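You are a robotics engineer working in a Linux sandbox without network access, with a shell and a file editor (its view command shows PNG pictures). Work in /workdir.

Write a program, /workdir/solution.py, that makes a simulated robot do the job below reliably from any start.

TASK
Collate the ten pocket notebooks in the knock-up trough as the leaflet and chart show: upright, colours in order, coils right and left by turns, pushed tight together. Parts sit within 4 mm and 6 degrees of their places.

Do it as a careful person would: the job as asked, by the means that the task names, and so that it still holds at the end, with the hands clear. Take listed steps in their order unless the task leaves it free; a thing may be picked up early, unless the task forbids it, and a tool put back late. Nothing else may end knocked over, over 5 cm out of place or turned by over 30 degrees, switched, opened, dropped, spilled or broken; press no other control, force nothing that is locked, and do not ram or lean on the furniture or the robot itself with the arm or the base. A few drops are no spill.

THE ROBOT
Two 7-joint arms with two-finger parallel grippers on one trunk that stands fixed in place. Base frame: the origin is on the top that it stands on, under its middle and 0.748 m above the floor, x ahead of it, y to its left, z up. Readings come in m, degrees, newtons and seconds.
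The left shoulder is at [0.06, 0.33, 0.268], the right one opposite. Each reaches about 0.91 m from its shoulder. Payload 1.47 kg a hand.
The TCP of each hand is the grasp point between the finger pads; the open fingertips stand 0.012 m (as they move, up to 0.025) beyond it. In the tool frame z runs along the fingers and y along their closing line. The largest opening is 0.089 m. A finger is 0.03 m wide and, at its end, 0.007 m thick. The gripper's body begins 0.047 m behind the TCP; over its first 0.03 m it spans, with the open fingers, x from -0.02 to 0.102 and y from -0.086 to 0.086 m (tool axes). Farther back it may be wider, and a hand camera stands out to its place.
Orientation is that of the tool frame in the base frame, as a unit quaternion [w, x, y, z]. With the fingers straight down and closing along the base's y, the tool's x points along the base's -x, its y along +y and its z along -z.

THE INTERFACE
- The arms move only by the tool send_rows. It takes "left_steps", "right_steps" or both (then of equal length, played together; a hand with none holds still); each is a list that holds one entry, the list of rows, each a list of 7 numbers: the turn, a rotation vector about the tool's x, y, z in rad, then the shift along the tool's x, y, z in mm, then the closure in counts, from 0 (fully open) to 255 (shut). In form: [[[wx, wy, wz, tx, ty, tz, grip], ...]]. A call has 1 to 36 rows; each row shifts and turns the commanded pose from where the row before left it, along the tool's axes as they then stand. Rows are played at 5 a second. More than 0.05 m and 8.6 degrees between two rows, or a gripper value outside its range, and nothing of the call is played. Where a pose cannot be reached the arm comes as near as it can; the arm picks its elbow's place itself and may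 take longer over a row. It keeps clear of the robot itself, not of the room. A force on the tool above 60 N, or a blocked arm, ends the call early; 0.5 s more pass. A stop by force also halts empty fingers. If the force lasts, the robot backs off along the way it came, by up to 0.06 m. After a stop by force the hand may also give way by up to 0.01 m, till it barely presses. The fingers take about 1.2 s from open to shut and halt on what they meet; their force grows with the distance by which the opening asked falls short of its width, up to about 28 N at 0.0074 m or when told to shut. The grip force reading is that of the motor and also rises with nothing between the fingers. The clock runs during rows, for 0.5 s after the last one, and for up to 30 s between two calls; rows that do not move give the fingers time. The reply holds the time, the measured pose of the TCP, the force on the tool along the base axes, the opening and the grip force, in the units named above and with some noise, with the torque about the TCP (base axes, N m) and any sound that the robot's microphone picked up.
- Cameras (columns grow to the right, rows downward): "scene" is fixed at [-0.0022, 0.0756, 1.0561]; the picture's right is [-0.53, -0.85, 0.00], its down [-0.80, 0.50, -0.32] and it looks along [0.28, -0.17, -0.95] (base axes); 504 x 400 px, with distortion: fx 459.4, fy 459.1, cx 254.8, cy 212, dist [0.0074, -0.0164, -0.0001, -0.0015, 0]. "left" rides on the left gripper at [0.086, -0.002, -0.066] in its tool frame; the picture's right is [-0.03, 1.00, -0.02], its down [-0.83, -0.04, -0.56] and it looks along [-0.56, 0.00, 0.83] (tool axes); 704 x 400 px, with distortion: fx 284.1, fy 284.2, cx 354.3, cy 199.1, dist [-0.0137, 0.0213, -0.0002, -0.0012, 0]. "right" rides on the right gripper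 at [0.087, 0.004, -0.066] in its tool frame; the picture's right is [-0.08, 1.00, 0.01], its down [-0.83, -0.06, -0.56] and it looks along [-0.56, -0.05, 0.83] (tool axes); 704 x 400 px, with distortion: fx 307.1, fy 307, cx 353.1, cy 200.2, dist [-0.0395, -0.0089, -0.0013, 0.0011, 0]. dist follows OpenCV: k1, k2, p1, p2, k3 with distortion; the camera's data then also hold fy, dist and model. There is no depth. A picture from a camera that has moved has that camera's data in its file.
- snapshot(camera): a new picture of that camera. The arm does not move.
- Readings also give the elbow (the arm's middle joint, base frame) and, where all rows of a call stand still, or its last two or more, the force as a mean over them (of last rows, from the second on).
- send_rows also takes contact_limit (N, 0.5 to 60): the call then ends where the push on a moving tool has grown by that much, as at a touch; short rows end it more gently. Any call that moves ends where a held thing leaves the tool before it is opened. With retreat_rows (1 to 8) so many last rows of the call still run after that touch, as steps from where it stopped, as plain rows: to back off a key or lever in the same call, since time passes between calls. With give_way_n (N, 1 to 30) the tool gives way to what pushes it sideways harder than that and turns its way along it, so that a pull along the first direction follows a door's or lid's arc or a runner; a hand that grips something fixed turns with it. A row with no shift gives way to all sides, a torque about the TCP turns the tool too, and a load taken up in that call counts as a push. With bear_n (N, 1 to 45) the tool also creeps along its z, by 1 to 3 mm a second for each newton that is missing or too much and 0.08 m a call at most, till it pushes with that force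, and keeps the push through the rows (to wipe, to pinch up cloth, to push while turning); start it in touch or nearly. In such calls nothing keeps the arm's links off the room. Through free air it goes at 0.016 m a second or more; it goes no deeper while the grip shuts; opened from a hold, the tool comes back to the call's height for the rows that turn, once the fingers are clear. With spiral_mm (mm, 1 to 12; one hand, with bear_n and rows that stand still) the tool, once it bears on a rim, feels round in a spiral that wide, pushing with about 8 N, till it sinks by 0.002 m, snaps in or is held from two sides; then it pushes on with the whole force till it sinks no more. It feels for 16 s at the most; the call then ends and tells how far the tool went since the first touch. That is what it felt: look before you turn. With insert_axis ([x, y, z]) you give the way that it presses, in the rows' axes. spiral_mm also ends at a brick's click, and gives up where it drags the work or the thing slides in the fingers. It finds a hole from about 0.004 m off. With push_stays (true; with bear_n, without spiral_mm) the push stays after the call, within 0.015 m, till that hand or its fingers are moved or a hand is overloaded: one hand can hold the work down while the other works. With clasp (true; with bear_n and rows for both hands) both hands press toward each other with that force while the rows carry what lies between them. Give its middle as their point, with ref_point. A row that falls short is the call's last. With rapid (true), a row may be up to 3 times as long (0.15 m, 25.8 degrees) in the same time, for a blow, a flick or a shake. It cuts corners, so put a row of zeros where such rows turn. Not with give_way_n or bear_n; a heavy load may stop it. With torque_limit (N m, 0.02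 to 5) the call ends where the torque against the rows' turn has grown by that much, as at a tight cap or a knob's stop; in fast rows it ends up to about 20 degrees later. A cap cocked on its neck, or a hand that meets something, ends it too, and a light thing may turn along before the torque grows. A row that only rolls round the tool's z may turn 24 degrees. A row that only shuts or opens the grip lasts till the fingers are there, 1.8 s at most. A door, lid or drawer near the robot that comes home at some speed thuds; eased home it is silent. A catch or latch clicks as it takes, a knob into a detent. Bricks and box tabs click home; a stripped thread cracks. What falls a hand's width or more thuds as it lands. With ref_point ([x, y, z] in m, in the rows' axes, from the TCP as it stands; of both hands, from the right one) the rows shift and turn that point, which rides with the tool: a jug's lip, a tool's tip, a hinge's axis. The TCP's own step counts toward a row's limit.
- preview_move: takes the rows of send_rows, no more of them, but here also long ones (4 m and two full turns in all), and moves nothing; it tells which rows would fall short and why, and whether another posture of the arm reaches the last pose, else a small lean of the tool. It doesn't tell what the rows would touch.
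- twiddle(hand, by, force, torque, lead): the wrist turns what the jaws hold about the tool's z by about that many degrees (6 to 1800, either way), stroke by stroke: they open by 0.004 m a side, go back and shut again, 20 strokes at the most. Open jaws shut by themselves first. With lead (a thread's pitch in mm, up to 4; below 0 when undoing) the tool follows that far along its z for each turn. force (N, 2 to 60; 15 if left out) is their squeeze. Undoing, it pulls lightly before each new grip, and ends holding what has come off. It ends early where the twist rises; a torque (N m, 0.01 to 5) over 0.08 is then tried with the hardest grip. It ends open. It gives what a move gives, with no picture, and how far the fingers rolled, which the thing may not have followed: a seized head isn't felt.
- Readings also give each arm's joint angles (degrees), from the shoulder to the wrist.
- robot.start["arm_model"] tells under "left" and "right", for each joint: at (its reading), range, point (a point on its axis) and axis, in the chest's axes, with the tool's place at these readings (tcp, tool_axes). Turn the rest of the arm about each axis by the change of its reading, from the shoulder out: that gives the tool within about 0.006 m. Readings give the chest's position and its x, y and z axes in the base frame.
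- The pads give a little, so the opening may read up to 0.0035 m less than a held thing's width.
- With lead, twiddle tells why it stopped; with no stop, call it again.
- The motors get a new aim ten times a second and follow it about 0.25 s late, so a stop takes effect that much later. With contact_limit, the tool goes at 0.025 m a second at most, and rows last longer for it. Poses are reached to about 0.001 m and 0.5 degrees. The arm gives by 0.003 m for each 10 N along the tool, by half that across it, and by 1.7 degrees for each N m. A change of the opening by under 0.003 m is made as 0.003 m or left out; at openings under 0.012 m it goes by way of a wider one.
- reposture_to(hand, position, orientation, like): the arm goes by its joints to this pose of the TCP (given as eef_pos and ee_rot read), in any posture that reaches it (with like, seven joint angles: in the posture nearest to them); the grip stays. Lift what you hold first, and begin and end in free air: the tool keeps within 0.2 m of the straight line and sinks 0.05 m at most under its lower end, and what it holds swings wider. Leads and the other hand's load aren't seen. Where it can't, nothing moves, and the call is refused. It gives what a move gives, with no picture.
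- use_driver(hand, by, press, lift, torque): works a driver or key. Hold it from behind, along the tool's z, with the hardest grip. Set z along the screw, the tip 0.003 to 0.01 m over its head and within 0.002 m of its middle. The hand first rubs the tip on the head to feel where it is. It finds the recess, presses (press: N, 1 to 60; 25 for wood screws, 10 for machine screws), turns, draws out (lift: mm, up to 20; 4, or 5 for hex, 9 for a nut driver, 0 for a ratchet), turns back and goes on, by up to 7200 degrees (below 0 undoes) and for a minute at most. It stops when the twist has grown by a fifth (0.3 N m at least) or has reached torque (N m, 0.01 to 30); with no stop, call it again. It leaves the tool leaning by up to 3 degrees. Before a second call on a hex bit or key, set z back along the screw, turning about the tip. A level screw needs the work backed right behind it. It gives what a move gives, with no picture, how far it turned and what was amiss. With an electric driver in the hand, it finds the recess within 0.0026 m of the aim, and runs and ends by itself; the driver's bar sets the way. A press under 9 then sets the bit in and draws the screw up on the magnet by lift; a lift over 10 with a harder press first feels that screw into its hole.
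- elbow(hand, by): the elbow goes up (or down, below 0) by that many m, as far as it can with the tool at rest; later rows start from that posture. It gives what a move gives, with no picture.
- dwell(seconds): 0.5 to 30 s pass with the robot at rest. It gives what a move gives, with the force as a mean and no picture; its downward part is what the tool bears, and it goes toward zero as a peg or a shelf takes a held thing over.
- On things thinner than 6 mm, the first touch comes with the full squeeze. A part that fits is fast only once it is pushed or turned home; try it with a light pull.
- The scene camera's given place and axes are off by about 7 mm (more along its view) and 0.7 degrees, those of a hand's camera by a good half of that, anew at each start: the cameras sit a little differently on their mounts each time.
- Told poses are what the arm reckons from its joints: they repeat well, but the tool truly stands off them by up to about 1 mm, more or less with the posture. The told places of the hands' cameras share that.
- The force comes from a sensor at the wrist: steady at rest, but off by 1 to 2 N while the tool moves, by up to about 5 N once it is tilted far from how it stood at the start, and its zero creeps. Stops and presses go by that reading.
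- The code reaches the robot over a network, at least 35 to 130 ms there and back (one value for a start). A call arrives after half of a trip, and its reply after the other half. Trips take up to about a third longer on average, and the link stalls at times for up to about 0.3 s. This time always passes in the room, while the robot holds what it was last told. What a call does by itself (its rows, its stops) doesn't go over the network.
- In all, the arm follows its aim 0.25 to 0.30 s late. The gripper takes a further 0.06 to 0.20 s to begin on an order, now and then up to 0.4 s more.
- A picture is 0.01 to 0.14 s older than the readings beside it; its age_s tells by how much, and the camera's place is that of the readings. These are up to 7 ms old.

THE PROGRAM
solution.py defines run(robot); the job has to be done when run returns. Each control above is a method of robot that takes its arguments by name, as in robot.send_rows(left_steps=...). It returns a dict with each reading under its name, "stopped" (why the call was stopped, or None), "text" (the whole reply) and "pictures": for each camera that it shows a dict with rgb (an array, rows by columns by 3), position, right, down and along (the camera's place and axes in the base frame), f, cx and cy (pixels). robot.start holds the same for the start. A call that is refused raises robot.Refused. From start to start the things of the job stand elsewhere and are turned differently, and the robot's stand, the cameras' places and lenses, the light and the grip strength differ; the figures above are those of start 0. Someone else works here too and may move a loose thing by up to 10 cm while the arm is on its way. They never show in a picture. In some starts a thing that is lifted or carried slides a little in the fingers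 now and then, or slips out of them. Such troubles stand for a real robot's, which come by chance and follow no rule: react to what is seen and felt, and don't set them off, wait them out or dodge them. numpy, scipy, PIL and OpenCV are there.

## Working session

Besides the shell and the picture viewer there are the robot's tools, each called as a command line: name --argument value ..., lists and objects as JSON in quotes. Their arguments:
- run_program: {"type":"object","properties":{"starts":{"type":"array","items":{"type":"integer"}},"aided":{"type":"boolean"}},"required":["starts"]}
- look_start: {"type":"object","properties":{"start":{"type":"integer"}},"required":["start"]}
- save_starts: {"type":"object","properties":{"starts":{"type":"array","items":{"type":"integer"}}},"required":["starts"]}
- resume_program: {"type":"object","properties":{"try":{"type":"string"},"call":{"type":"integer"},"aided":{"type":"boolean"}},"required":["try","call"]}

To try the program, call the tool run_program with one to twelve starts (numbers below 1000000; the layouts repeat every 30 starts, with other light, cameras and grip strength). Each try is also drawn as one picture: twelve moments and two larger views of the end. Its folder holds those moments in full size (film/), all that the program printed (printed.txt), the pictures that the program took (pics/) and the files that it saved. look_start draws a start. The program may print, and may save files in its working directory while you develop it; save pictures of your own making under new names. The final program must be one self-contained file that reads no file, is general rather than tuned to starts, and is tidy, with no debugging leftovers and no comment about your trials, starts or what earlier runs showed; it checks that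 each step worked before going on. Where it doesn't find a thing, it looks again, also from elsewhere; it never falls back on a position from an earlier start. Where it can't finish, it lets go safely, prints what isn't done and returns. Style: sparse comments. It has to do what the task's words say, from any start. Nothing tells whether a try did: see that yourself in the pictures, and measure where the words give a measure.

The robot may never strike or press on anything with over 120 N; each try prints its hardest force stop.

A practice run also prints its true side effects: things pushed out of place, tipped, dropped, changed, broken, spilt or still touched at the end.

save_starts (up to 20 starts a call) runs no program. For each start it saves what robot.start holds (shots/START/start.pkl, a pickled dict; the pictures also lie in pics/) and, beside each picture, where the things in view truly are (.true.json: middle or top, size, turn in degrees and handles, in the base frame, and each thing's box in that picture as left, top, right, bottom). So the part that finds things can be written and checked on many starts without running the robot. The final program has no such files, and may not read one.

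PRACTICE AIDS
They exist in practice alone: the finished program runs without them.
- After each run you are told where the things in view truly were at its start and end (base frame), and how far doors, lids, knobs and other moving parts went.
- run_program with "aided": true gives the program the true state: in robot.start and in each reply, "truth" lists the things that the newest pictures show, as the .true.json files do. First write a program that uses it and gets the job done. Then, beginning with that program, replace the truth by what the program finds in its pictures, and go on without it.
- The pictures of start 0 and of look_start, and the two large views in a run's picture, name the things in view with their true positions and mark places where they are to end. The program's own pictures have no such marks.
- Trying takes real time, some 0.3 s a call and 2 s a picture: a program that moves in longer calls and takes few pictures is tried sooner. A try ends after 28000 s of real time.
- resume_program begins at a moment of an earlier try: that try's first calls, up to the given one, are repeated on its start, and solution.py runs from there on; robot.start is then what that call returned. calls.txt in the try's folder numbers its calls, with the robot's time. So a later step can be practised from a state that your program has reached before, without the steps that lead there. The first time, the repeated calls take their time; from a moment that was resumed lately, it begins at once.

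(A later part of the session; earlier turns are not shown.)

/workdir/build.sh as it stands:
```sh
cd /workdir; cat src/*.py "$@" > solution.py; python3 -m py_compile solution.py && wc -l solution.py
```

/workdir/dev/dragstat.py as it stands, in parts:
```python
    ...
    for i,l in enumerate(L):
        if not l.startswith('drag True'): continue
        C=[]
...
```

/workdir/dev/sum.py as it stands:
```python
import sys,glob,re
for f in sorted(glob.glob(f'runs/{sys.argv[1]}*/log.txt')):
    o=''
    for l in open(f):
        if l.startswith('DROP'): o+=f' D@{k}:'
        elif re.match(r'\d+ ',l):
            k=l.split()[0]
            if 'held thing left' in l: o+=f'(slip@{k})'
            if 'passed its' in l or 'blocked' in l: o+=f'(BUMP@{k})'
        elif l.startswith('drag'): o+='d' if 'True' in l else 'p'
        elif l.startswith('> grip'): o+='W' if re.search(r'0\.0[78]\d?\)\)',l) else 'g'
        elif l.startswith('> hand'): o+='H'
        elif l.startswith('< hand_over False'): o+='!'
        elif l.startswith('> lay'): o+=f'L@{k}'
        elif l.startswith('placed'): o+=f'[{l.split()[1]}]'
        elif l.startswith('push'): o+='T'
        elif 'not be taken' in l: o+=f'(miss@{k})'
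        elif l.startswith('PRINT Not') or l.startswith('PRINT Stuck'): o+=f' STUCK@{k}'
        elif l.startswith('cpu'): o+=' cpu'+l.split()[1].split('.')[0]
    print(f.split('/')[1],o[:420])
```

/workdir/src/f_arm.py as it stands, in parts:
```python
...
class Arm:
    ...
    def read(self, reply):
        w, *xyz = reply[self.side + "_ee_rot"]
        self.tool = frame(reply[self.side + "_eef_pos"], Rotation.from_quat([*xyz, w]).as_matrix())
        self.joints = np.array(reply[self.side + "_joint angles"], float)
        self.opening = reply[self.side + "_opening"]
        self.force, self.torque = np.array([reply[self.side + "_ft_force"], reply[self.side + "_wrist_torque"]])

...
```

```bash
cd /workdir; cut -c1-260 dev/verify.py | head -40; cat dev/sheet.py; ls runs/041_start200 runs/041_start200/pics | head -20; python3 dev/sheet.py 041
```

```text
import numpy as np
# true middles (mm) as told: start list, end list, end turns, jig turn
D={
120:("308 80 66;348 76 66;389 71 66;227 90 66;181 -308 66;222 -312 66;262 -317 66;303 -322 66;267 85 66;344 -326 66","332 -122 77;324 -124 80;316 -121 83;308 -121 86;301 -120 89;293 -119 91;286 -117 94;278 -116 97;271 -115 100;262 -116 103"),
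121:("378 216 61;415 212 61;452 208 61;304 225 61;260 -173 61;297 -177 61;334 -181 61;371 -185 61;341 220 61;408 -189 61","398 14 72;391 13 74;384 14 77;377 14 79;370 15 82;364 17 85;357 18 87;350 18 90;343 19 92;335 19 95"),
122:("350 139 62;388 135 62;426 130 62;275 148 62;226 -249 62;264 -253 62;301 -258 62;339 -262 62;313 144 62;377 -267 62","369 -64 73;362 -62 76;355 -63 78;348 -62 81;341 -62 83;334 -60 86;327 -59 89;320 -58 91;312 -57 94;305 -55 96"),
123:("349 130 71;390 127 71;432 125 71;266 134 71;243 -265 71;284 -267 71;325 -270 71;367 -272 71;308 132 71;408 -275 71","385 -72 83;377 -72 86;369 -72 89;361 -73 92;354 -70 95;346 -70 98;338 -70 100;330 -71 103;323 -68 106;315 -68 109"),
124:("208 153 71;247 162 71;285 171 71;130 135 71;219 -255 71;258 -246 71;297 -237 71;336 -228 71;169 144 71;375 -219 71","297 -31 83;290 -34 86;282 -36 88;275 -38 91;268 -38 94;260 -39 97;253 -41 99;246 -44 102;238 -45 105;230 -46 108"),
125:("354 229 68;392 221 68;430 212 68;277 247 68;188 -143 68;226 -152 68;265 -161 68;303 -170 68;315 238 68;342 -178 68","356 24 79;349 25 82;342 28 85;334 29 87;327 31 90;320 32 93;313 34 96;305 35 98;298 38 101;291 39 104"),
126:("334 151 64;374 145 64;415 139 64;253 162 64;197 -234 64;238 -240 64;278 -245 64;319 -251 64;293 156 64;360 -257 64","353 -55 76;345 -54 79;337 -53 82;330 -51 85;322 -49 88;314 -50 90;307 -47 93;299 -46 96;291 -45 99;284 -45 102"),
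127:("230 181 71;269 191 71;307 201 71;154 162 71;254 -226 71;292 -216 71;330 -206 71;368 -196 71;192 171 71;407 -186 71","327 -1 82;320 -2 85;313 -5 88;305 -5 90;298 -7 93;291 -10 96;284 -12 98;276 -13 101;270 -16 104;262 -17 107"),
128:("317 49 65;358 46 65;399 43 65;235 54 65;210 -345 65;251 -348 65;292 -351 65;332 -353 65;276 51 65;373 -356 65","351 -155 76;343 -153 79;336 -154 82;328 -152 85;320 -151 88;313 -151 90;305 -153 93;297 -152 96;290 -151 99;282 -149 102"),
129:("224 204 75;266 213 75;307 222 75;141 185 75;227 -205 75;269 -196 75;310 -187 75;352 -178 75;182 194 75;394 -169 75","318 18 87;310 19 90;302 16 93;294 15 96;287 12 99;279 11 102;271 9 105;263 7 108;255 7 110;247 5 113"),
}
P=lambda s:np.array([list(map(float,p.split())) for p in s.split(';')])
c,s_=np.cos(np.radians(20)),np.sin(np.radians(20))
for k,(a,b) in D.items():
    a,b=P(a),P(b); L,R=a[[3,8,0,1,2]],a[[4,5,6,7,9]]
    y=L.mean(0)-R.mean(0); y/=np.linalg.norm(y); x=np.cross(y,[0,0,1])
    sc=np.polyfit(np.r_[range(5),range(5)],np.r_[(L-L.mean(0))@x,(R-R.mean(0))@x],1)[0]/40
    o=a.mean(0)-[0,0,62*sc]
    q=np.c_[(b-o)@x-29.5*sc,(b-o)@y,(b-o)[:,2]-13.3*sc]
    t=np.c_[q[:,0]*c-q[:,2]*s_,q[:,1],q[:,0]*s_+q[:,2]*c]
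    e=t-np.c_[-(np.arange(10)+.5)*8*sc,np.zeros(10),np.full(10,62*sc)]
    print(k,'scale %.3f'%sc,'worst per axis',np.abs(e).max(0).round(1),'worst mm',np.linalg.norm(e,axis=1).max().round(1))
import glob,sys,cv2,numpy as np
run=sys.argv[1]; dirs=sorted(glob.glob(f'runs/{run}_*'))
for part in range(0,len(dirs),5):
    rows=[]
    for d in dirs[part:part+5]:
        fs=sorted(glob.glob(d+'/pics/*_right.png'))[7:]
        ims=[cv2.imread(f) for f in fs]
        chart=cv2.resize(ims[0][20:380,150:560],(330,290))
        small=[cv2.resize(i[90:310,242:462],(145,145)) for i in ims[1:]][:16]
        small+=[np.zeros((145,145,3),np.uint8)]*(16-len(small))
        row=np.hstack([chart,np.vstack([np.hstack(small[:8]),np.hstack(small[8:])])])
        cv2.putText(row,d[-3:],(2,16),0,.6,(0,255,255),2); rows.append(row); print(d,len(fs))
    cv2.imwrite(f'/tmp/sheet_{run}_{part//5}.png',np.vstack(rows))
runs/041_start200:
calls.txt
film
film.png
pics
printed.txt
solution.py

runs/041_start200/pics:
000_left.json
000_left.png
000_right.json
000_right.png
000_scene.json
000_scene.png
005_right.json
005_right.png
007_right.json
007_right.png
010_right.json
runs/041_start200 24
runs/041_start201 16
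runs/041_start202 27
runs/041_start203 12
runs/041_start204 12
runs/041_start205 18
runs/041_start206 24
runs/041_start207 12
runs/041_start208 15
runs/041_start209 12
runs/041_start210 12
runs/041_start211 12
```

```bash
cd /workdir && python3 - <<'EOF'
s=open('dev/verify.py').read()
D='''D={
200:("225 213 70;267 222 70;308 231 70;142 195 70;228 -196 70;269 -187 70;311 -178 70;353 -168 70;183 204 70;394 -159 70","316 27 82;308 26 85;300 26 88;292 23 91;284 21 94;276 20 97;269 17 99;261 15 102;253 14 105;245 13 108"),
201:("284 188 60;321 197 60;358 206 60;210 169 60;307 -219 60;344 -210 60;381 -201 60;418 -191 60;247 178 60;455 -182 60","375 3 71;368 3 73;361 0 76;354 -2 79;347 -3 81;340 -4 84;333 -6 86;326 -8 89;319 -10 92;312 -11 94"),
202:("326 225 65;364 219 65;401 214 65;250 237 65;190 -159 65;227 -164 65;265 -170 65;303 -176 65;288 231 65;340 -182 65","339 20 76;332 22 78;324 22 81;317 24 84;310 24 86;303 27 89;296 27 91;289 27 94;282 29 97;275 30 99"),
203:("365 170 78;407 162 78;449 154 78;280 186 78;203 -206 78;246 -214 78;288 -223 78;331 -231 78;322 178 78;373 -239 78","378 -37 90;371 -34 93;362 -34 96;354 -32 99;346 -30 102;338 -30 105;331 -26 108;323 -25 111;314 -25 114;306 -22 117"),
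204:("298 194 70;340 193 70;381 191 70;215 197 70;203 -203 70;244 -205 70;286 -206 70;327 -207 70;257 195 70;369 -209 70","343 -9 82;335 -7 85;327 -7 88;319 -7 91;311 -5 94;303 -7 96;296 -6 99;288 -6 102;280 -6 105;272 -5 108"),
205:("144 161 69;176 184 69;208 208 69;80 113 69;317 -209 69;349 -185 69;381 -162 69;414 -138 69;112 137 69;446 -114 69","300 25 81;294 22 83;288 17 86;282 12 89;275 9 91;270 4 94;263 0 97;257 -4 100;251 -10 102;244 -13 105"),
206:("213 192 68;253 202 68;293 212 68;132 173 68;225 -216 68;266 -206 68;306 -197 68;347 -187 68;172 183 68;387 -177 68","306 9 81;298 7 83;290 6 86;283 2 89;276 0 92;268 -1 95;260 -1 98;252 -4 101;245 -6 103;237 -6 106"),
207:("340 85 67;379 85 67;417 85 67;263 84 67;264 -316 67;303 -316 67;341 -315 67;380 -315 67;302 84 67;418 -315 67","384 -116 79;377 -114 81;370 -114 84;363 -116 87;355 -115 89;348 -117 92;341 -114 94;334 -116 97;326 -115 100;319 -115 102"),
208:("367 230 61;404 221 61;441 212 61;293 248 61;197 -140 61;234 -149 61;271 -158 61;308 -167 61;330 239 61;345 -177 61","362 26 72;355 28 74;347 28 77;341 32 80;333 31 82;327 35 85;320 36 88;313 39 90;305 38 93;298 40 95"),
209:("389 173 73;430 164 73;470 155 73;307 192 73;219 -198 73;260 -208 73;301 -217 73;341 -226 73;348 183 73;382 -235 73","395 -33 85;387 -32 88;379 -29 90;372 -26 93;364 -27 96;356 -25 99;349 -22 102;341 -21 105;333 -20 108;326 -16 110"),
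210:("308 80 66;348 76 66;389 71 66;227 90 66;181 -308 66;222 -312 66;262 -317 66;303 -322 66;267 85 66;344 -326 66","332 -122 77;324 -122 80;316 -122 83;309 -121 86;301 -119 89;293 -120 91;286 -119 94;278 -117 97;270 -117 100;263 -115 103"),
211:("378 217 61;415 212 61;452 208 61;304 225 61;260 -173 61;297 -177 61;334 -181 61;372 -185 61;341 221 61;409 -189 61","399 13 72;392 13 74;385 13 77;378 15 79;371 15 82;364 17 84;357 17 87;350 19 89;343 19 92;336 19 95"),
}
'''
open('dev/verify.py','w').write(s[:s.index('D={')]+D+s[s.index('P=lambda'):])
EOF
python3 dev/verify.py; python3 - <<'EOF'
import cv2,numpy as np
a=[cv2.imread(f'/tmp/sheet_041_{i}.png') for i in range(3)]; a=np.vstack(a)
cv2.imwrite('/workdir/v/s41a.png',a[:1740]); cv2.imwrite('/workdir/v/s41b.png',a[1740:])
EOF
```

```text
200 scale 1.065 worst per axis [1.8 1.2 0.5] worst mm 1.9
201 scale 0.954 worst per axis [1.5 1.1 0.5] worst mm 1.7
202 scale 0.954 worst per axis [1.6 1.5 0.4] worst mm 1.8
203 scale 1.079 worst per axis [2.4 1.4 1.4] worst mm 2.9
204 scale 1.038 worst per axis [2.  1.6 1.7] worst mm 2.8
205 scale 0.999 worst per axis [2.  1.6 0.6] worst mm 2.6
206 scale 1.039 worst per axis [2.2 1.8 1.3] worst mm 2.5
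207 scale 0.963 worst per axis [2.4 1.6 1.1] worst mm 2.7
208 scale 0.953 worst per axis [1.7 1.6 0.6] worst mm 2.2
209 scale 1.045 worst per axis [2.2 1.8 1.5] worst mm 2.8
210 scale 1.022 worst per axis [1.7 1.6 0.7] worst mm 1.9
211 scale 0.935 worst per axis [1.1 1.6 0.5] worst mm 1.9
```

View /workdir/v/s41a.png

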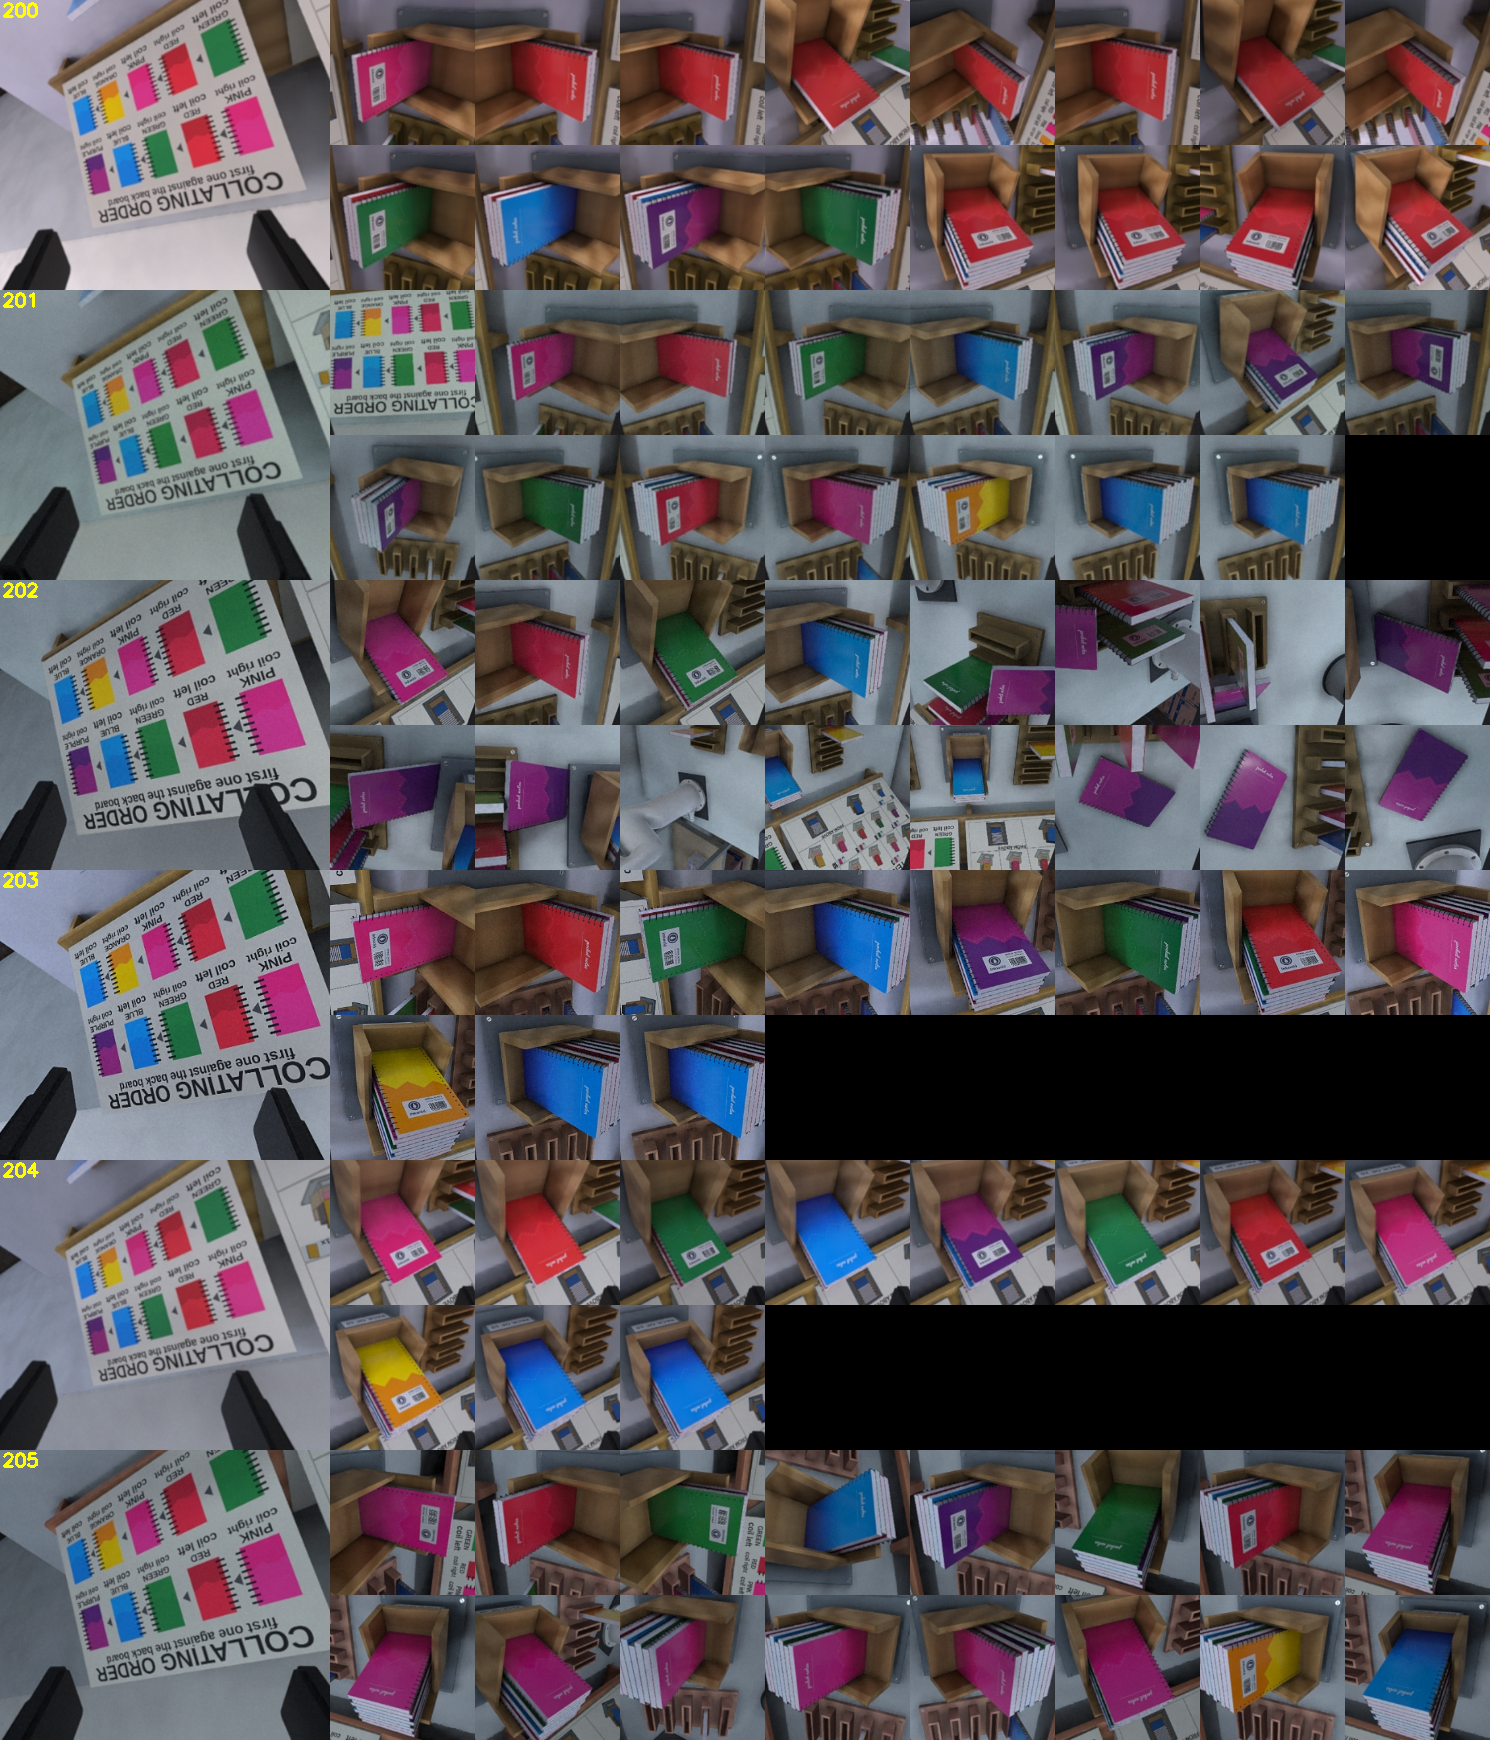

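View /workdir/v/s41b.png

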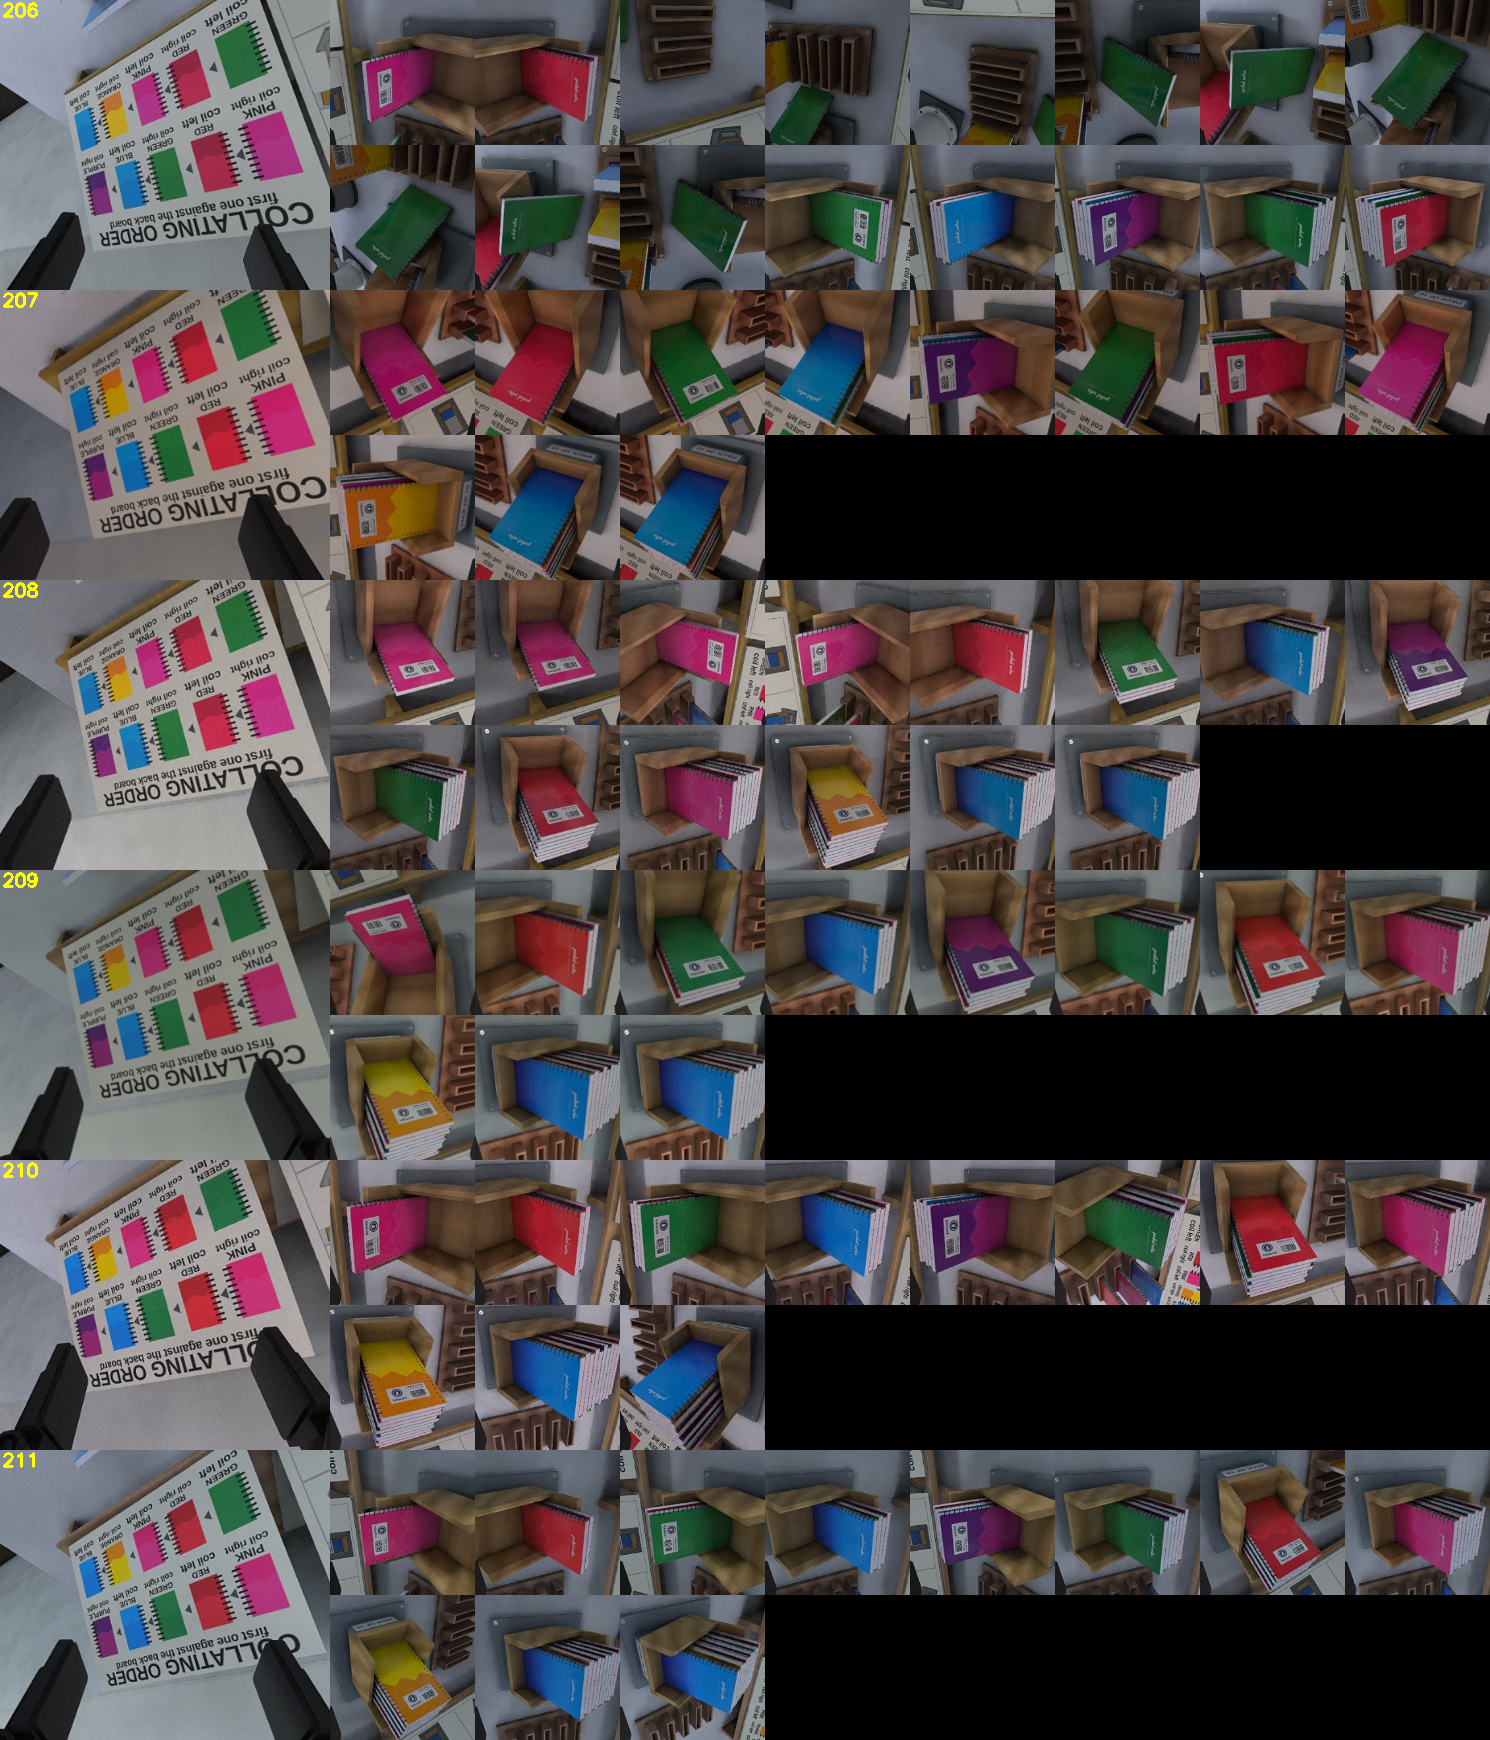

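```bash
cd /workdir && sh build.sh dev/harness.py dev/drops.py
```

```text
1680 solution.py
```

run_program --starts '[8,4,26,10,25,14,20,7]' --aided true

```text
start 8: the program ran to its end; ended at 1154 s after 539 calls; force stops 0; side effects: none; picture: runs/042_start8/film.png
truly, at the start (base frame, m): pocket notebook middle [0.317, 0.049, 0.065], turned -94.0 degrees; pocket notebook middle [0.358, 0.046, 0.065], turned -94.0 degrees; pocket notebook middle [0.399, 0.043, 0.065], turned -94.0 degrees; pocket notebook middle [0.235, 0.054, 0.065], turned -94.0 degrees; pocket notebook middle [0.21, -0.345, 0.065], turned -94.0 degrees; pocket notebook middle [0.251, -0.348, 0.065], turned -94.0 degrees; pocket notebook middle [0.292, -0.351, 0.065], turned -94.0 degrees; pocket notebook middle [0.332, -0.353, 0.065], turned -94.0 degrees; pocket notebook middle [0.276, 0.051, 0.065], turned -94.0 degrees; pocket notebook middle [0.373, -0.356, 0.065], turned -94.0 degrees; collating chart middle [0.567, -0.384, 0.193], turned -94.0 degrees; leaflet middle [0.583, 0.027, 0.202], turned -94.0 degrees
truly, at the end (base frame, m): pocket notebook middle [0.351, -0.154, 0.076], turned 86.0 degrees; pocket notebook middle [0.343, -0.153, 0.079], turned -94.0 degrees; pocket notebook middle [0.336, -0.153, 0.082], turned 86.0 degrees; pocket notebook middle [0.328, -0.153, 0.085], turned -94.0 degrees; pocket notebook middle [0.32, -0.153, 0.088], turned 86.0 degrees; pocket notebook middle [0.313, -0.153, 0.09], turned -94.0 degrees; pocket notebook middle [0.305, -0.151, 0.093], turned 86.0 degrees; pocket notebook middle [0.297, -0.15, 0.096], turned -94.0 degrees; pocket notebook middle [0.29, -0.15, 0.099], turned 86.0 degrees; pocket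 notebook middle [0.282, -0.148, 0.102], turned -94.0 degrees

start 4: the program ran to its end; ended at 1664 s after 682 calls; force stops 0; side effects: none; picture: runs/042_start4/film.png
truly, at the start (base frame, m): pocket notebook middle [0.208, 0.153, 0.071], turned -77.0 degrees; pocket notebook middle [0.247, 0.162, 0.071], turned -77.0 degrees; pocket notebook middle [0.285, 0.171, 0.071], turned -77.0 degrees; pocket notebook middle [0.13, 0.135, 0.071], turned -77.0 degrees; pocket notebook middle [0.219, -0.255, 0.071], turned -77.0 degrees; pocket notebook middle [0.258, -0.246, 0.071], turned -77.0 degrees; pocket notebook middle [0.297, -0.237, 0.071], turned -77.0 degrees; pocket notebook middle [0.336, -0.228, 0.071], turned -77.0 degrees; pocket notebook middle [0.169, 0.144, 0.071], turned -77.0 degrees; pocket notebook middle [0.375, -0.219, 0.071], turned -77.0 degrees; leaflet middle [0.467, 0.209, 0.2], turned -78.0 degrees; collating chart middle [0.563, -0.202, 0.211], turned -77.0 degrees
truly, at the end (base frame, m): pocket notebook middle [0.297, -0.032, 0.083], turned 103.0 degrees; pocket notebook middle [0.289, -0.032, 0.086], turned -77.0 degrees; pocket notebook middle [0.283, -0.036, 0.088], turned 103.0 degrees; pocket notebook middle [0.275, -0.037, 0.091], turned -77.0 degrees; pocket notebook middle [0.268, -0.04, 0.094], turned 103.0 degrees; pocket notebook middle [0.261, -0.041, 0.097], turned -77.0 degrees; pocket notebook middle [0.253, -0.042, 0.099], turned 103.0 degrees; pocket notebook middle [0.246, -0.043, 0.102], turned -77.0 degrees; pocket notebook middle [0.238, -0.045, 0.105], turned 103.0 degrees; pocket notebook middle [0.231, -0.049, 0.108], turned -77.0 degrees

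start 26: the program ran to its end; ended at 1858 s after 725 calls; force stops 0; side effects: none; picture: runs/042_start26/film.png
truly, at the start (base frame, m): pocket notebook middle [0.213, 0.192, 0.068], turned -76.0 degrees; pocket notebook middle [0.253, 0.202, 0.068], turned -76.0 degrees; pocket notebook middle [0.293, 0.212, 0.068], turned -76.0 degrees; pocket notebook middle [0.132, 0.173, 0.068], turned -76.0 degrees; pocket notebook middle [0.225, -0.216, 0.068], turned -76.0 degrees; pocket notebook middle [0.266, -0.206, 0.068], turned -76.0 degrees; pocket notebook middle [0.306, -0.197, 0.068], turned -76.0 degrees; pocket notebook middle [0.347, -0.187, 0.068], turned -76.0 degrees; pocket notebook middle [0.172, 0.183, 0.068], turned -76.0 degrees; pocket notebook middle [0.387, -0.177, 0.068], turned -76.0 degrees; leaflet middle [0.473, 0.25, 0.208], turned -76.0 degrees; collating chart middle [0.572, -0.158, 0.21], turned -76.0 degrees
truly, at the end (base frame, m): pocket notebook middle [0.305, 0.01, 0.081], turned 104.0 degrees; pocket notebook middle [0.298, 0.007, 0.084], turned -76.0 degrees; pocket notebook middle [0.29, 0.006, 0.086], turned 104.0 degrees; pocket notebook middle [0.283, 0.004, 0.089], turned -76.0 degrees; pocket notebook middle [0.275, 0.003, 0.092], turned 104.0 degrees; pocket notebook middle [0.268, -0.001, 0.095], turned -76.0 degrees; pocket notebook middle [0.259, -0.001, 0.098], turned 104.0 degrees; pocket notebook middle [0.252, -0.004, 0.101], turned -76.0 degrees; pocket notebook middle [0.245, -0.006, 0.104], turned 104.0 degrees; pocket notebook middle [0.236, -0.007, 0.106], turned -76.0 degrees

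start 10: the program ran to its end; ended at 952 s after 417 calls; force stops 0; side effects: none; picture: runs/042_start10/film.png
truly, at the start (base frame, m): pocket notebook middle [0.294, 0.183, 0.071], turned -98.0 degrees; pocket notebook middle [0.334, 0.177, 0.071], turned -98.0 degrees; pocket notebook middle [0.373, 0.172, 0.071], turned -98.0 degrees; pocket notebook middle [0.215, 0.195, 0.071], turned -98.0 degrees; pocket notebook middle [0.157, -0.201, 0.071], turned -98.0 degrees; pocket notebook middle [0.197, -0.207, 0.071], turned -98.0 degrees; pocket notebook middle [0.236, -0.213, 0.071], turned -98.0 degrees; pocket notebook middle [0.276, -0.218, 0.071], turned -98.0 degrees; pocket notebook middle [0.254, 0.189, 0.071], turned -98.0 degrees; pocket notebook middle [0.316, -0.224, 0.071], turned -98.0 degrees; collating chart middle [0.5, -0.276, 0.217], turned -98.0 degrees; leaflet middle [0.561, 0.139, 0.198], turned -98.0 degrees
truly, at the end (base frame, m): pocket notebook middle [0.313, -0.02, 0.083], turned 82.0 degrees; pocket notebook middle [0.306, -0.02, 0.086], turned -98.0 degrees; pocket notebook middle [0.298, -0.019, 0.089], turned 82.0 degrees; pocket notebook middle [0.291, -0.018, 0.092], turned -98.0 degrees; pocket notebook middle [0.283, -0.019, 0.094], turned 82.0 degrees; pocket notebook middle [0.276, -0.016, 0.097], turned -98.0 degrees; pocket notebook middle [0.269, -0.014, 0.1], turned 82.0 degrees; pocket notebook middle [0.261, -0.014, 0.103], turned -98.0 degrees; pocket notebook middle [0.253, -0.012, 0.105], turned 82.0 degrees; pocket notebook middle [0.246, -0.011, 0.108], turned -98.0 degrees

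start 25: the program ran to its end; ended at 1553 s after 614 calls; force stops 0; side effects: ten orange was dropped, not set down; picture: runs/042_start25/film.png
truly, at the start (base frame, m): pocket notebook middle [0.144, 0.161, 0.069], turned -54.0 degrees; pocket notebook middle [0.176, 0.184, 0.069], turned -54.0 degrees; pocket notebook middle [0.208, 0.208, 0.069], turned -54.0 degrees; pocket notebook middle [0.08, 0.113, 0.069], turned -54.0 degrees; pocket notebook middle [0.317, -0.209, 0.069], turned -54.0 degrees; pocket notebook middle [0.349, -0.185, 0.069], turned -54.0 degrees; pocket notebook middle [0.381, -0.162, 0.069], turned -54.0 degrees; pocket notebook middle [0.414, -0.138, 0.069], turned -54.0 degrees; pocket notebook middle [0.112, 0.137, 0.069], turned -54.0 degrees; pocket notebook middle [0.446, -0.114, 0.069], turned -54.0 degrees; leaflet middle [0.367, 0.315, 0.203], turned -53.0 degrees; collating chart middle [0.606, -0.02, 0.202], turned -52.0 degrees
truly, at the end (base frame, m): pocket notebook middle [0.299, 0.027, 0.08], turned 126.0 degrees; pocket notebook middle [0.295, 0.021, 0.083], turned -54.0 degrees; pocket notebook middle [0.288, 0.018, 0.086], turned 126.0 degrees; pocket notebook middle [0.282, 0.013, 0.089], turned -54.0 degrees; pocket notebook middle [0.275, 0.009, 0.091], turned 126.0 degrees; pocket notebook middle [0.27, 0.004, 0.094], turned -54.0 degrees; pocket notebook middle [0.264, -0.001, 0.097], turned 126.0 degrees; pocket notebook middle [0.129, -0.093, 0.001], turned -54.0 degrees; pocket notebook middle [0.415, -0.301, 0.001], turned -168.0 degrees; pocket notebook middle [0.168, -0.168, 0.001], turned -53.0 degrees
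Not done: the next notebook cannot be grasped; 7 of 10 notebooks are in the pack.

start 14: the program ran to its end; ended at 1633 s after 566 calls; force stops 0; side effects: none; picture: runs/042_start14/film.png
truly, at the start (base frame, m): pocket notebook middle [0.163, 0.182, 0.07], turned -58.0 degrees; pocket notebook middle [0.197, 0.203, 0.07], turned -58.0 degrees; pocket notebook middle [0.231, 0.224, 0.07], turned -58.0 degrees; pocket notebook middle [0.095, 0.139, 0.07], turned -58.0 degrees; pocket notebook middle [0.306, -0.2, 0.07], turned -58.0 degrees; pocket notebook middle [0.34, -0.179, 0.07], turned -58.0 degrees; pocket notebook middle [0.374, -0.158, 0.07], turned -58.0 degrees; pocket notebook middle [0.408, -0.137, 0.07], turned -58.0 degrees; pocket notebook middle [0.129, 0.161, 0.07], turned -58.0 degrees; pocket notebook middle [0.442, -0.116, 0.07], turned -58.0 degrees; leaflet middle [0.396, 0.32, 0.215], turned -58.0 degrees; collating chart middle [0.617, -0.037, 0.204], turned -58.0 degrees
truly, at the end (base frame, m): pocket notebook middle [0.31, 0.037, 0.082], turned 122.0 degrees; pocket notebook middle [0.304, 0.033, 0.084], turned -58.0 degrees; pocket notebook middle [0.298, 0.028, 0.087], turned 122.0 degrees; pocket notebook middle [0.164, -0.148, 0.002], turned -59.0 degrees; pocket notebook middle [0.306, -0.2, 0.07], turned -58.0 degrees; pocket notebook middle [0.339, -0.18, 0.07], turned -58.0 degrees; pocket notebook middle [0.377, -0.157, 0.07], turned -58.0 degrees; pocket notebook middle [0.408, -0.137, 0.07], turned -58.0 degrees; pocket notebook middle [0.501, -0.263, 0.002], turned -21.0 degrees; pocket notebook middle [0.442, -0.116, 0.07], turned -58.0 degrees
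Not done: stopped (left hand): the arm was blocked (forearm on something outside); the commanded pose is now the measured one; 3 of 10 notebooks are in the pack.

start 20: the program ran to its end; ended at 1349 s after 569 calls; force stops 0; side effects: none; picture: runs/042_start20/film.png
truly, at the start (base frame, m): pocket notebook middle [0.225, 0.213, 0.07], turned -78.0 degrees; pocket notebook middle [0.267, 0.222, 0.07], turned -78.0 degrees; pocket notebook middle [0.308, 0.231, 0.07], turned -78.0 degrees; pocket notebook middle [0.142, 0.195, 0.07], turned -78.0 degrees; pocket notebook middle [0.228, -0.196, 0.07], turned -78.0 degrees; pocket notebook middle [0.269, -0.187, 0.07], turned -78.0 degrees; pocket notebook middle [0.311, -0.178, 0.07], turned -78.0 degrees; pocket notebook middle [0.353, -0.168, 0.07], turned -78.0 degrees; pocket notebook middle [0.183, 0.204, 0.07], turned -78.0 degrees; pocket notebook middle [0.394, -0.159, 0.07], turned -78.0 degrees; leaflet middle [0.481, 0.278, 0.201], turned -77.0 degrees; collating chart middle [0.577, -0.145, 0.191], turned -78.0 degrees
truly, at the end (base frame, m): pocket notebook middle [0.316, 0.027, 0.082], turned 102.0 degrees; pocket notebook middle [0.308, 0.026, 0.085], turned -78.0 degrees; pocket notebook middle [0.3, 0.024, 0.088], turned 102.0 degrees; pocket notebook middle [0.293, 0.022, 0.091], turned -78.0 degrees; pocket notebook middle [0.285, 0.02, 0.094], turned 102.0 degrees; pocket notebook middle [0.277, 0.019, 0.097], turned -78.0 degrees; pocket notebook middle [0.269, 0.016, 0.099], turned 102.0 degrees; pocket notebook middle [0.261, 0.017, 0.102], turned -78.0 degrees; pocket notebook middle [0.253, 0.016, 0.105], turned 102.0 degrees; pocket notebook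 middle [0.245, 0.013, 0.108], turned -78.0 degrees

start 7: the program ran to its end; ended at 1069 s after 523 calls; force stops 0; side effects: none; picture: runs/042_start7/film.png
truly, at the start (base frame, m): pocket notebook middle [0.23, 0.181, 0.071], turned -76.0 degrees; pocket notebook middle [0.269, 0.191, 0.071], turned -76.0 degrees; pocket notebook middle [0.307, 0.201, 0.071], turned -76.0 degrees; pocket notebook middle [0.154, 0.162, 0.071], turned -76.0 degrees; pocket notebook middle [0.254, -0.226, 0.071], turned -76.0 degrees; pocket notebook middle [0.292, -0.216, 0.071], turned -76.0 degrees; pocket notebook middle [0.33, -0.206, 0.071], turned -76.0 degrees; pocket notebook middle [0.368, -0.196, 0.071], turned -76.0 degrees; pocket notebook middle [0.192, 0.171, 0.071], turned -76.0 degrees; pocket notebook middle [0.407, -0.186, 0.071], turned -76.0 degrees; leaflet middle [0.493, 0.244, 0.213], turned -76.0 degrees; collating chart middle [0.595, -0.155, 0.198], turned -76.0 degrees
truly, at the end (base frame, m): pocket notebook middle [0.327, 0.0, 0.082], turned 104.0 degrees; pocket notebook middle [0.319, -0.001, 0.085], turned -76.0 degrees; pocket notebook middle [0.312, -0.003, 0.088], turned 104.0 degrees; pocket notebook middle [0.305, -0.006, 0.09], turned -76.0 degrees; pocket notebook middle [0.298, -0.008, 0.093], turned 104.0 degrees; pocket notebook middle [0.291, -0.01, 0.096], turned -76.0 degrees; pocket notebook middle [0.284, -0.012, 0.098], turned 104.0 degrees; pocket notebook middle [0.277, -0.015, 0.101], turned -76.0 degrees; pocket notebook middle [0.269, -0.015, 0.104], turned 104.0 degrees; pocket notebook middle [0.262, -0.017, 0.107], turned -76.0 degrees
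```

```bash
cd /workdir && cp final_v3.py solution.py; python3 dev/sum.py 042; grep -B2 'the arm was blocked' runs/042_start14/log.txt | grep -v PRINT | cut -c1-175; for r in 042_start25 042_start14; do echo $r; grep -E '^(< LOC|drag|> lay|DROP|placed|> slide|< slide)' runs/$r/log.txt | sed -E 's/ n \[.*//; s/placed ([0-9]).*/[\1]/; s/ +/ /g; s/cpu.*//; s/drag False/p/; s/drag True/d/; s/< slide True//; s/> slide /@/; s/< slide False/no/; s/\.[0-9]? / /g' | tr '\n' ' ' | sed -E 's/< LOC//g; s/ +/ /g' | tail -c 1300; echo; done
```

```text
042_start10 g[0]g[1]g[2]g[3]g[4]g[5]g D@143:gL@169dddWHg[6]g[7]g D@305:pWHg[8]WHg[9]T cpu343
042_start14 g D@26:WHg[0]g[1]g D@109:dpgL@172 D@174:gL@189ppppdpddgL@400 D@402:ppWHg!L@473(slip@475)WHg[2]TWHg(BUMP@557)(BUMP@558)(BUMP@559) STUCK@559L@559 cpu1332
042_start20 g[0]g[1]g D@64:WHg[2]g D@118:WHg[3]g[4]g D@191:WHg[5]g D@249:W(slip@291)pWHg[6]g D@365:g[7]g D@408:ppW(slip@488)(slip@489)WHg[8]g[9]T cpu449
042_start25 g D@26:gL@47gL@76 D@78:gL@112 D@114:dppWHg!L@213WHg!L@258WHg[0]g[1]ppWHg[2]g[3]g[4]g[5]g D@478:gL@502dWHg[6]g D@586: STUCK@614 cpu900
042_start26 g D@26:gL@47ppWHg[0]g D@141:pWHg[1]WHg[2]g D@243:g[3]g D@286:g[4]g D@328:WHg[5]g D@390:pgL@431 D@433:dppgL@524ppWHg[6]pWHg[7]g[8]WHg[9]T cpu982
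042_start4 g D@26:WHg[0]g D@93:WHg[1]g[2]g D@173:g[3]g D@218:g[4]g[5]g D@281:gL@306 D@308:pgL@348 D@350:pddpW(slip@456)WH(slip@474)pWH!L@537WHg[6]WHg[7]g[8]WHg[9]T cpu735
042_start7 g[0]g D@45:g[1]g[2]g D@106:g[3]g D@148:g[4]g D@191:WHg[5]g D@268:pWHg[6]g D@352:WHgHg[7]g[8]g D@446:WHgHg[9]T cpu218
042_start8 g D@26:W(slip@47)W(slip@71)WHg!L@102(slip@104)gHg[0]g[1]g[2]g D@217:gHg[3]g D@275:WHWHg[4]g D@357:pWHg[5]g D@436:g[6]g[7]g[8]g[9]T cpu268
556 repost r 1611.3 [ -15. -161.  756.] [ 39.  -2.  -4.  28.   0. 114.   0.] F [0.0, -0.6, 0.3] o 0.0888 
557 repost l 1613.4 [ 13.  41. 328.] [  3. -61.  16. 161.  74.  74. -16.] F [-0.7, -0.3, 0.8] o 0.0081 arm was blocked (forearm on something outside); th
> insert 557 left 
558 repost l 1615.4 [ 13.  39. 323.] [  0. -63.  20. 161.  75.  75. -14.] F [-0.7, -0.5, 0.8] o 0.0081 arm was blocked (forearm on something outside); th
> insert 558 left 
559 repost l 1617.8 [  8.  36. 309.] [ -1. -69.  26. 161.  75.  72.  -4.] F [-0.6, -0.4, 1.0] o 0.0081 arm was blocked (forearm on something outside); th
042_start25
DROP 0.38 2 [83 58 4.] @39 no > lay_down 47 right [ 51 -348 -6.] @67 no > lay_down 76 right DROP 0.66 3 [-103 -56 36.] @103 no > lay_down 112 right DROP 0.61 1 [ -22 -364 1.] @140 d 2 [-76 -0 0.] 0.19 [52 89 1.] @156 p 2 [-136 -0 0.] 0.44 [-72 90 0.] @171 p 1 [-63 -17 0 ] 0.7 [-116 84 -0.] > lay_down 213 right [-201 -153 -7.] > lay_down 258 left [-190 -160 -7.] [49 0 72.] [0] [40 -2 76.] [1] @327 p 1 [-18 18 0 ] 0.64 [ -32 -346 1.] [ 44 -337 -6.] @354 p 1 [ 53 -53 0 ] 0.69 [ -32 -345 -2.] [ 49 -375 -6.] [33 1 78.] [2] [26 -1 80.] [3] [17 1 84.] [4] [10 0 87.] [5] DROP 0 7 [ 78 -75 3.] @494 no > lay_down 502 right [-175 -79 -7.] @524 d 2 [ -0 -52 0 ] 0.19 [ 81 -102 -0.] [ 2 0 89.] [6] DROP 0.78 8 [-161 4 -7.] @612 no @614 no 
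042_start14
DROP 0.94 2 [ -3 -20 96.] [49 1 72.] [0] [40 -1 75.] [1] DROP 0.36 4 [ 96 124 15.] @122 d 1 [-0 67 0 ] 0.21 [119 174 15.] @143 p 2 [-96 0 0.] 0.39 [132 150 0.] @163 no > lay_down 172 right DROP 0.49 1 [-43 199 62.] @181 no > lay_down 189 right [ 49 -355 -6.] @208 no @208 p 1 [-22 83 0 ] 0.0 [128 162 0.] @235 no @235 p 2 [ -0 116 0.] 0.01 [130 164 -0.] @256 no @256 p 1 [-86 0 0.] 0.0 [133 132 0.] @276 no @276 p 3 [-9 34 0 ] 0.05 [131 114 -1.] @292 no @292 d 3 [-95 0 0.] 0.28 [122 106 -1.] @317 no @317 p 3 [ 18 -31 0 ] 0.15 [120 104 -1.] @345 no @345 d 2 [-77 0 0 ] 0.27 [105 108 -1.] @368 no @368 d 2 [-137 0 0 ] 0.37 [ 77 113 -0.] @390 no > lay_down 400 right DROP 0.44 0 [-211 -21 -6.] @422 no @422 p 2 [-66 0 0.] 0.54 [ 16 114 -0.] @438 p 1 [-176 0 0.] 0.7 [-128 109 -0.] > lay_down 473 right [ 16 -321 1.] [31 -2 79.] [2] > lay_down 559 left cp: cannot stat 'final_v3.py': No such file or directory
```

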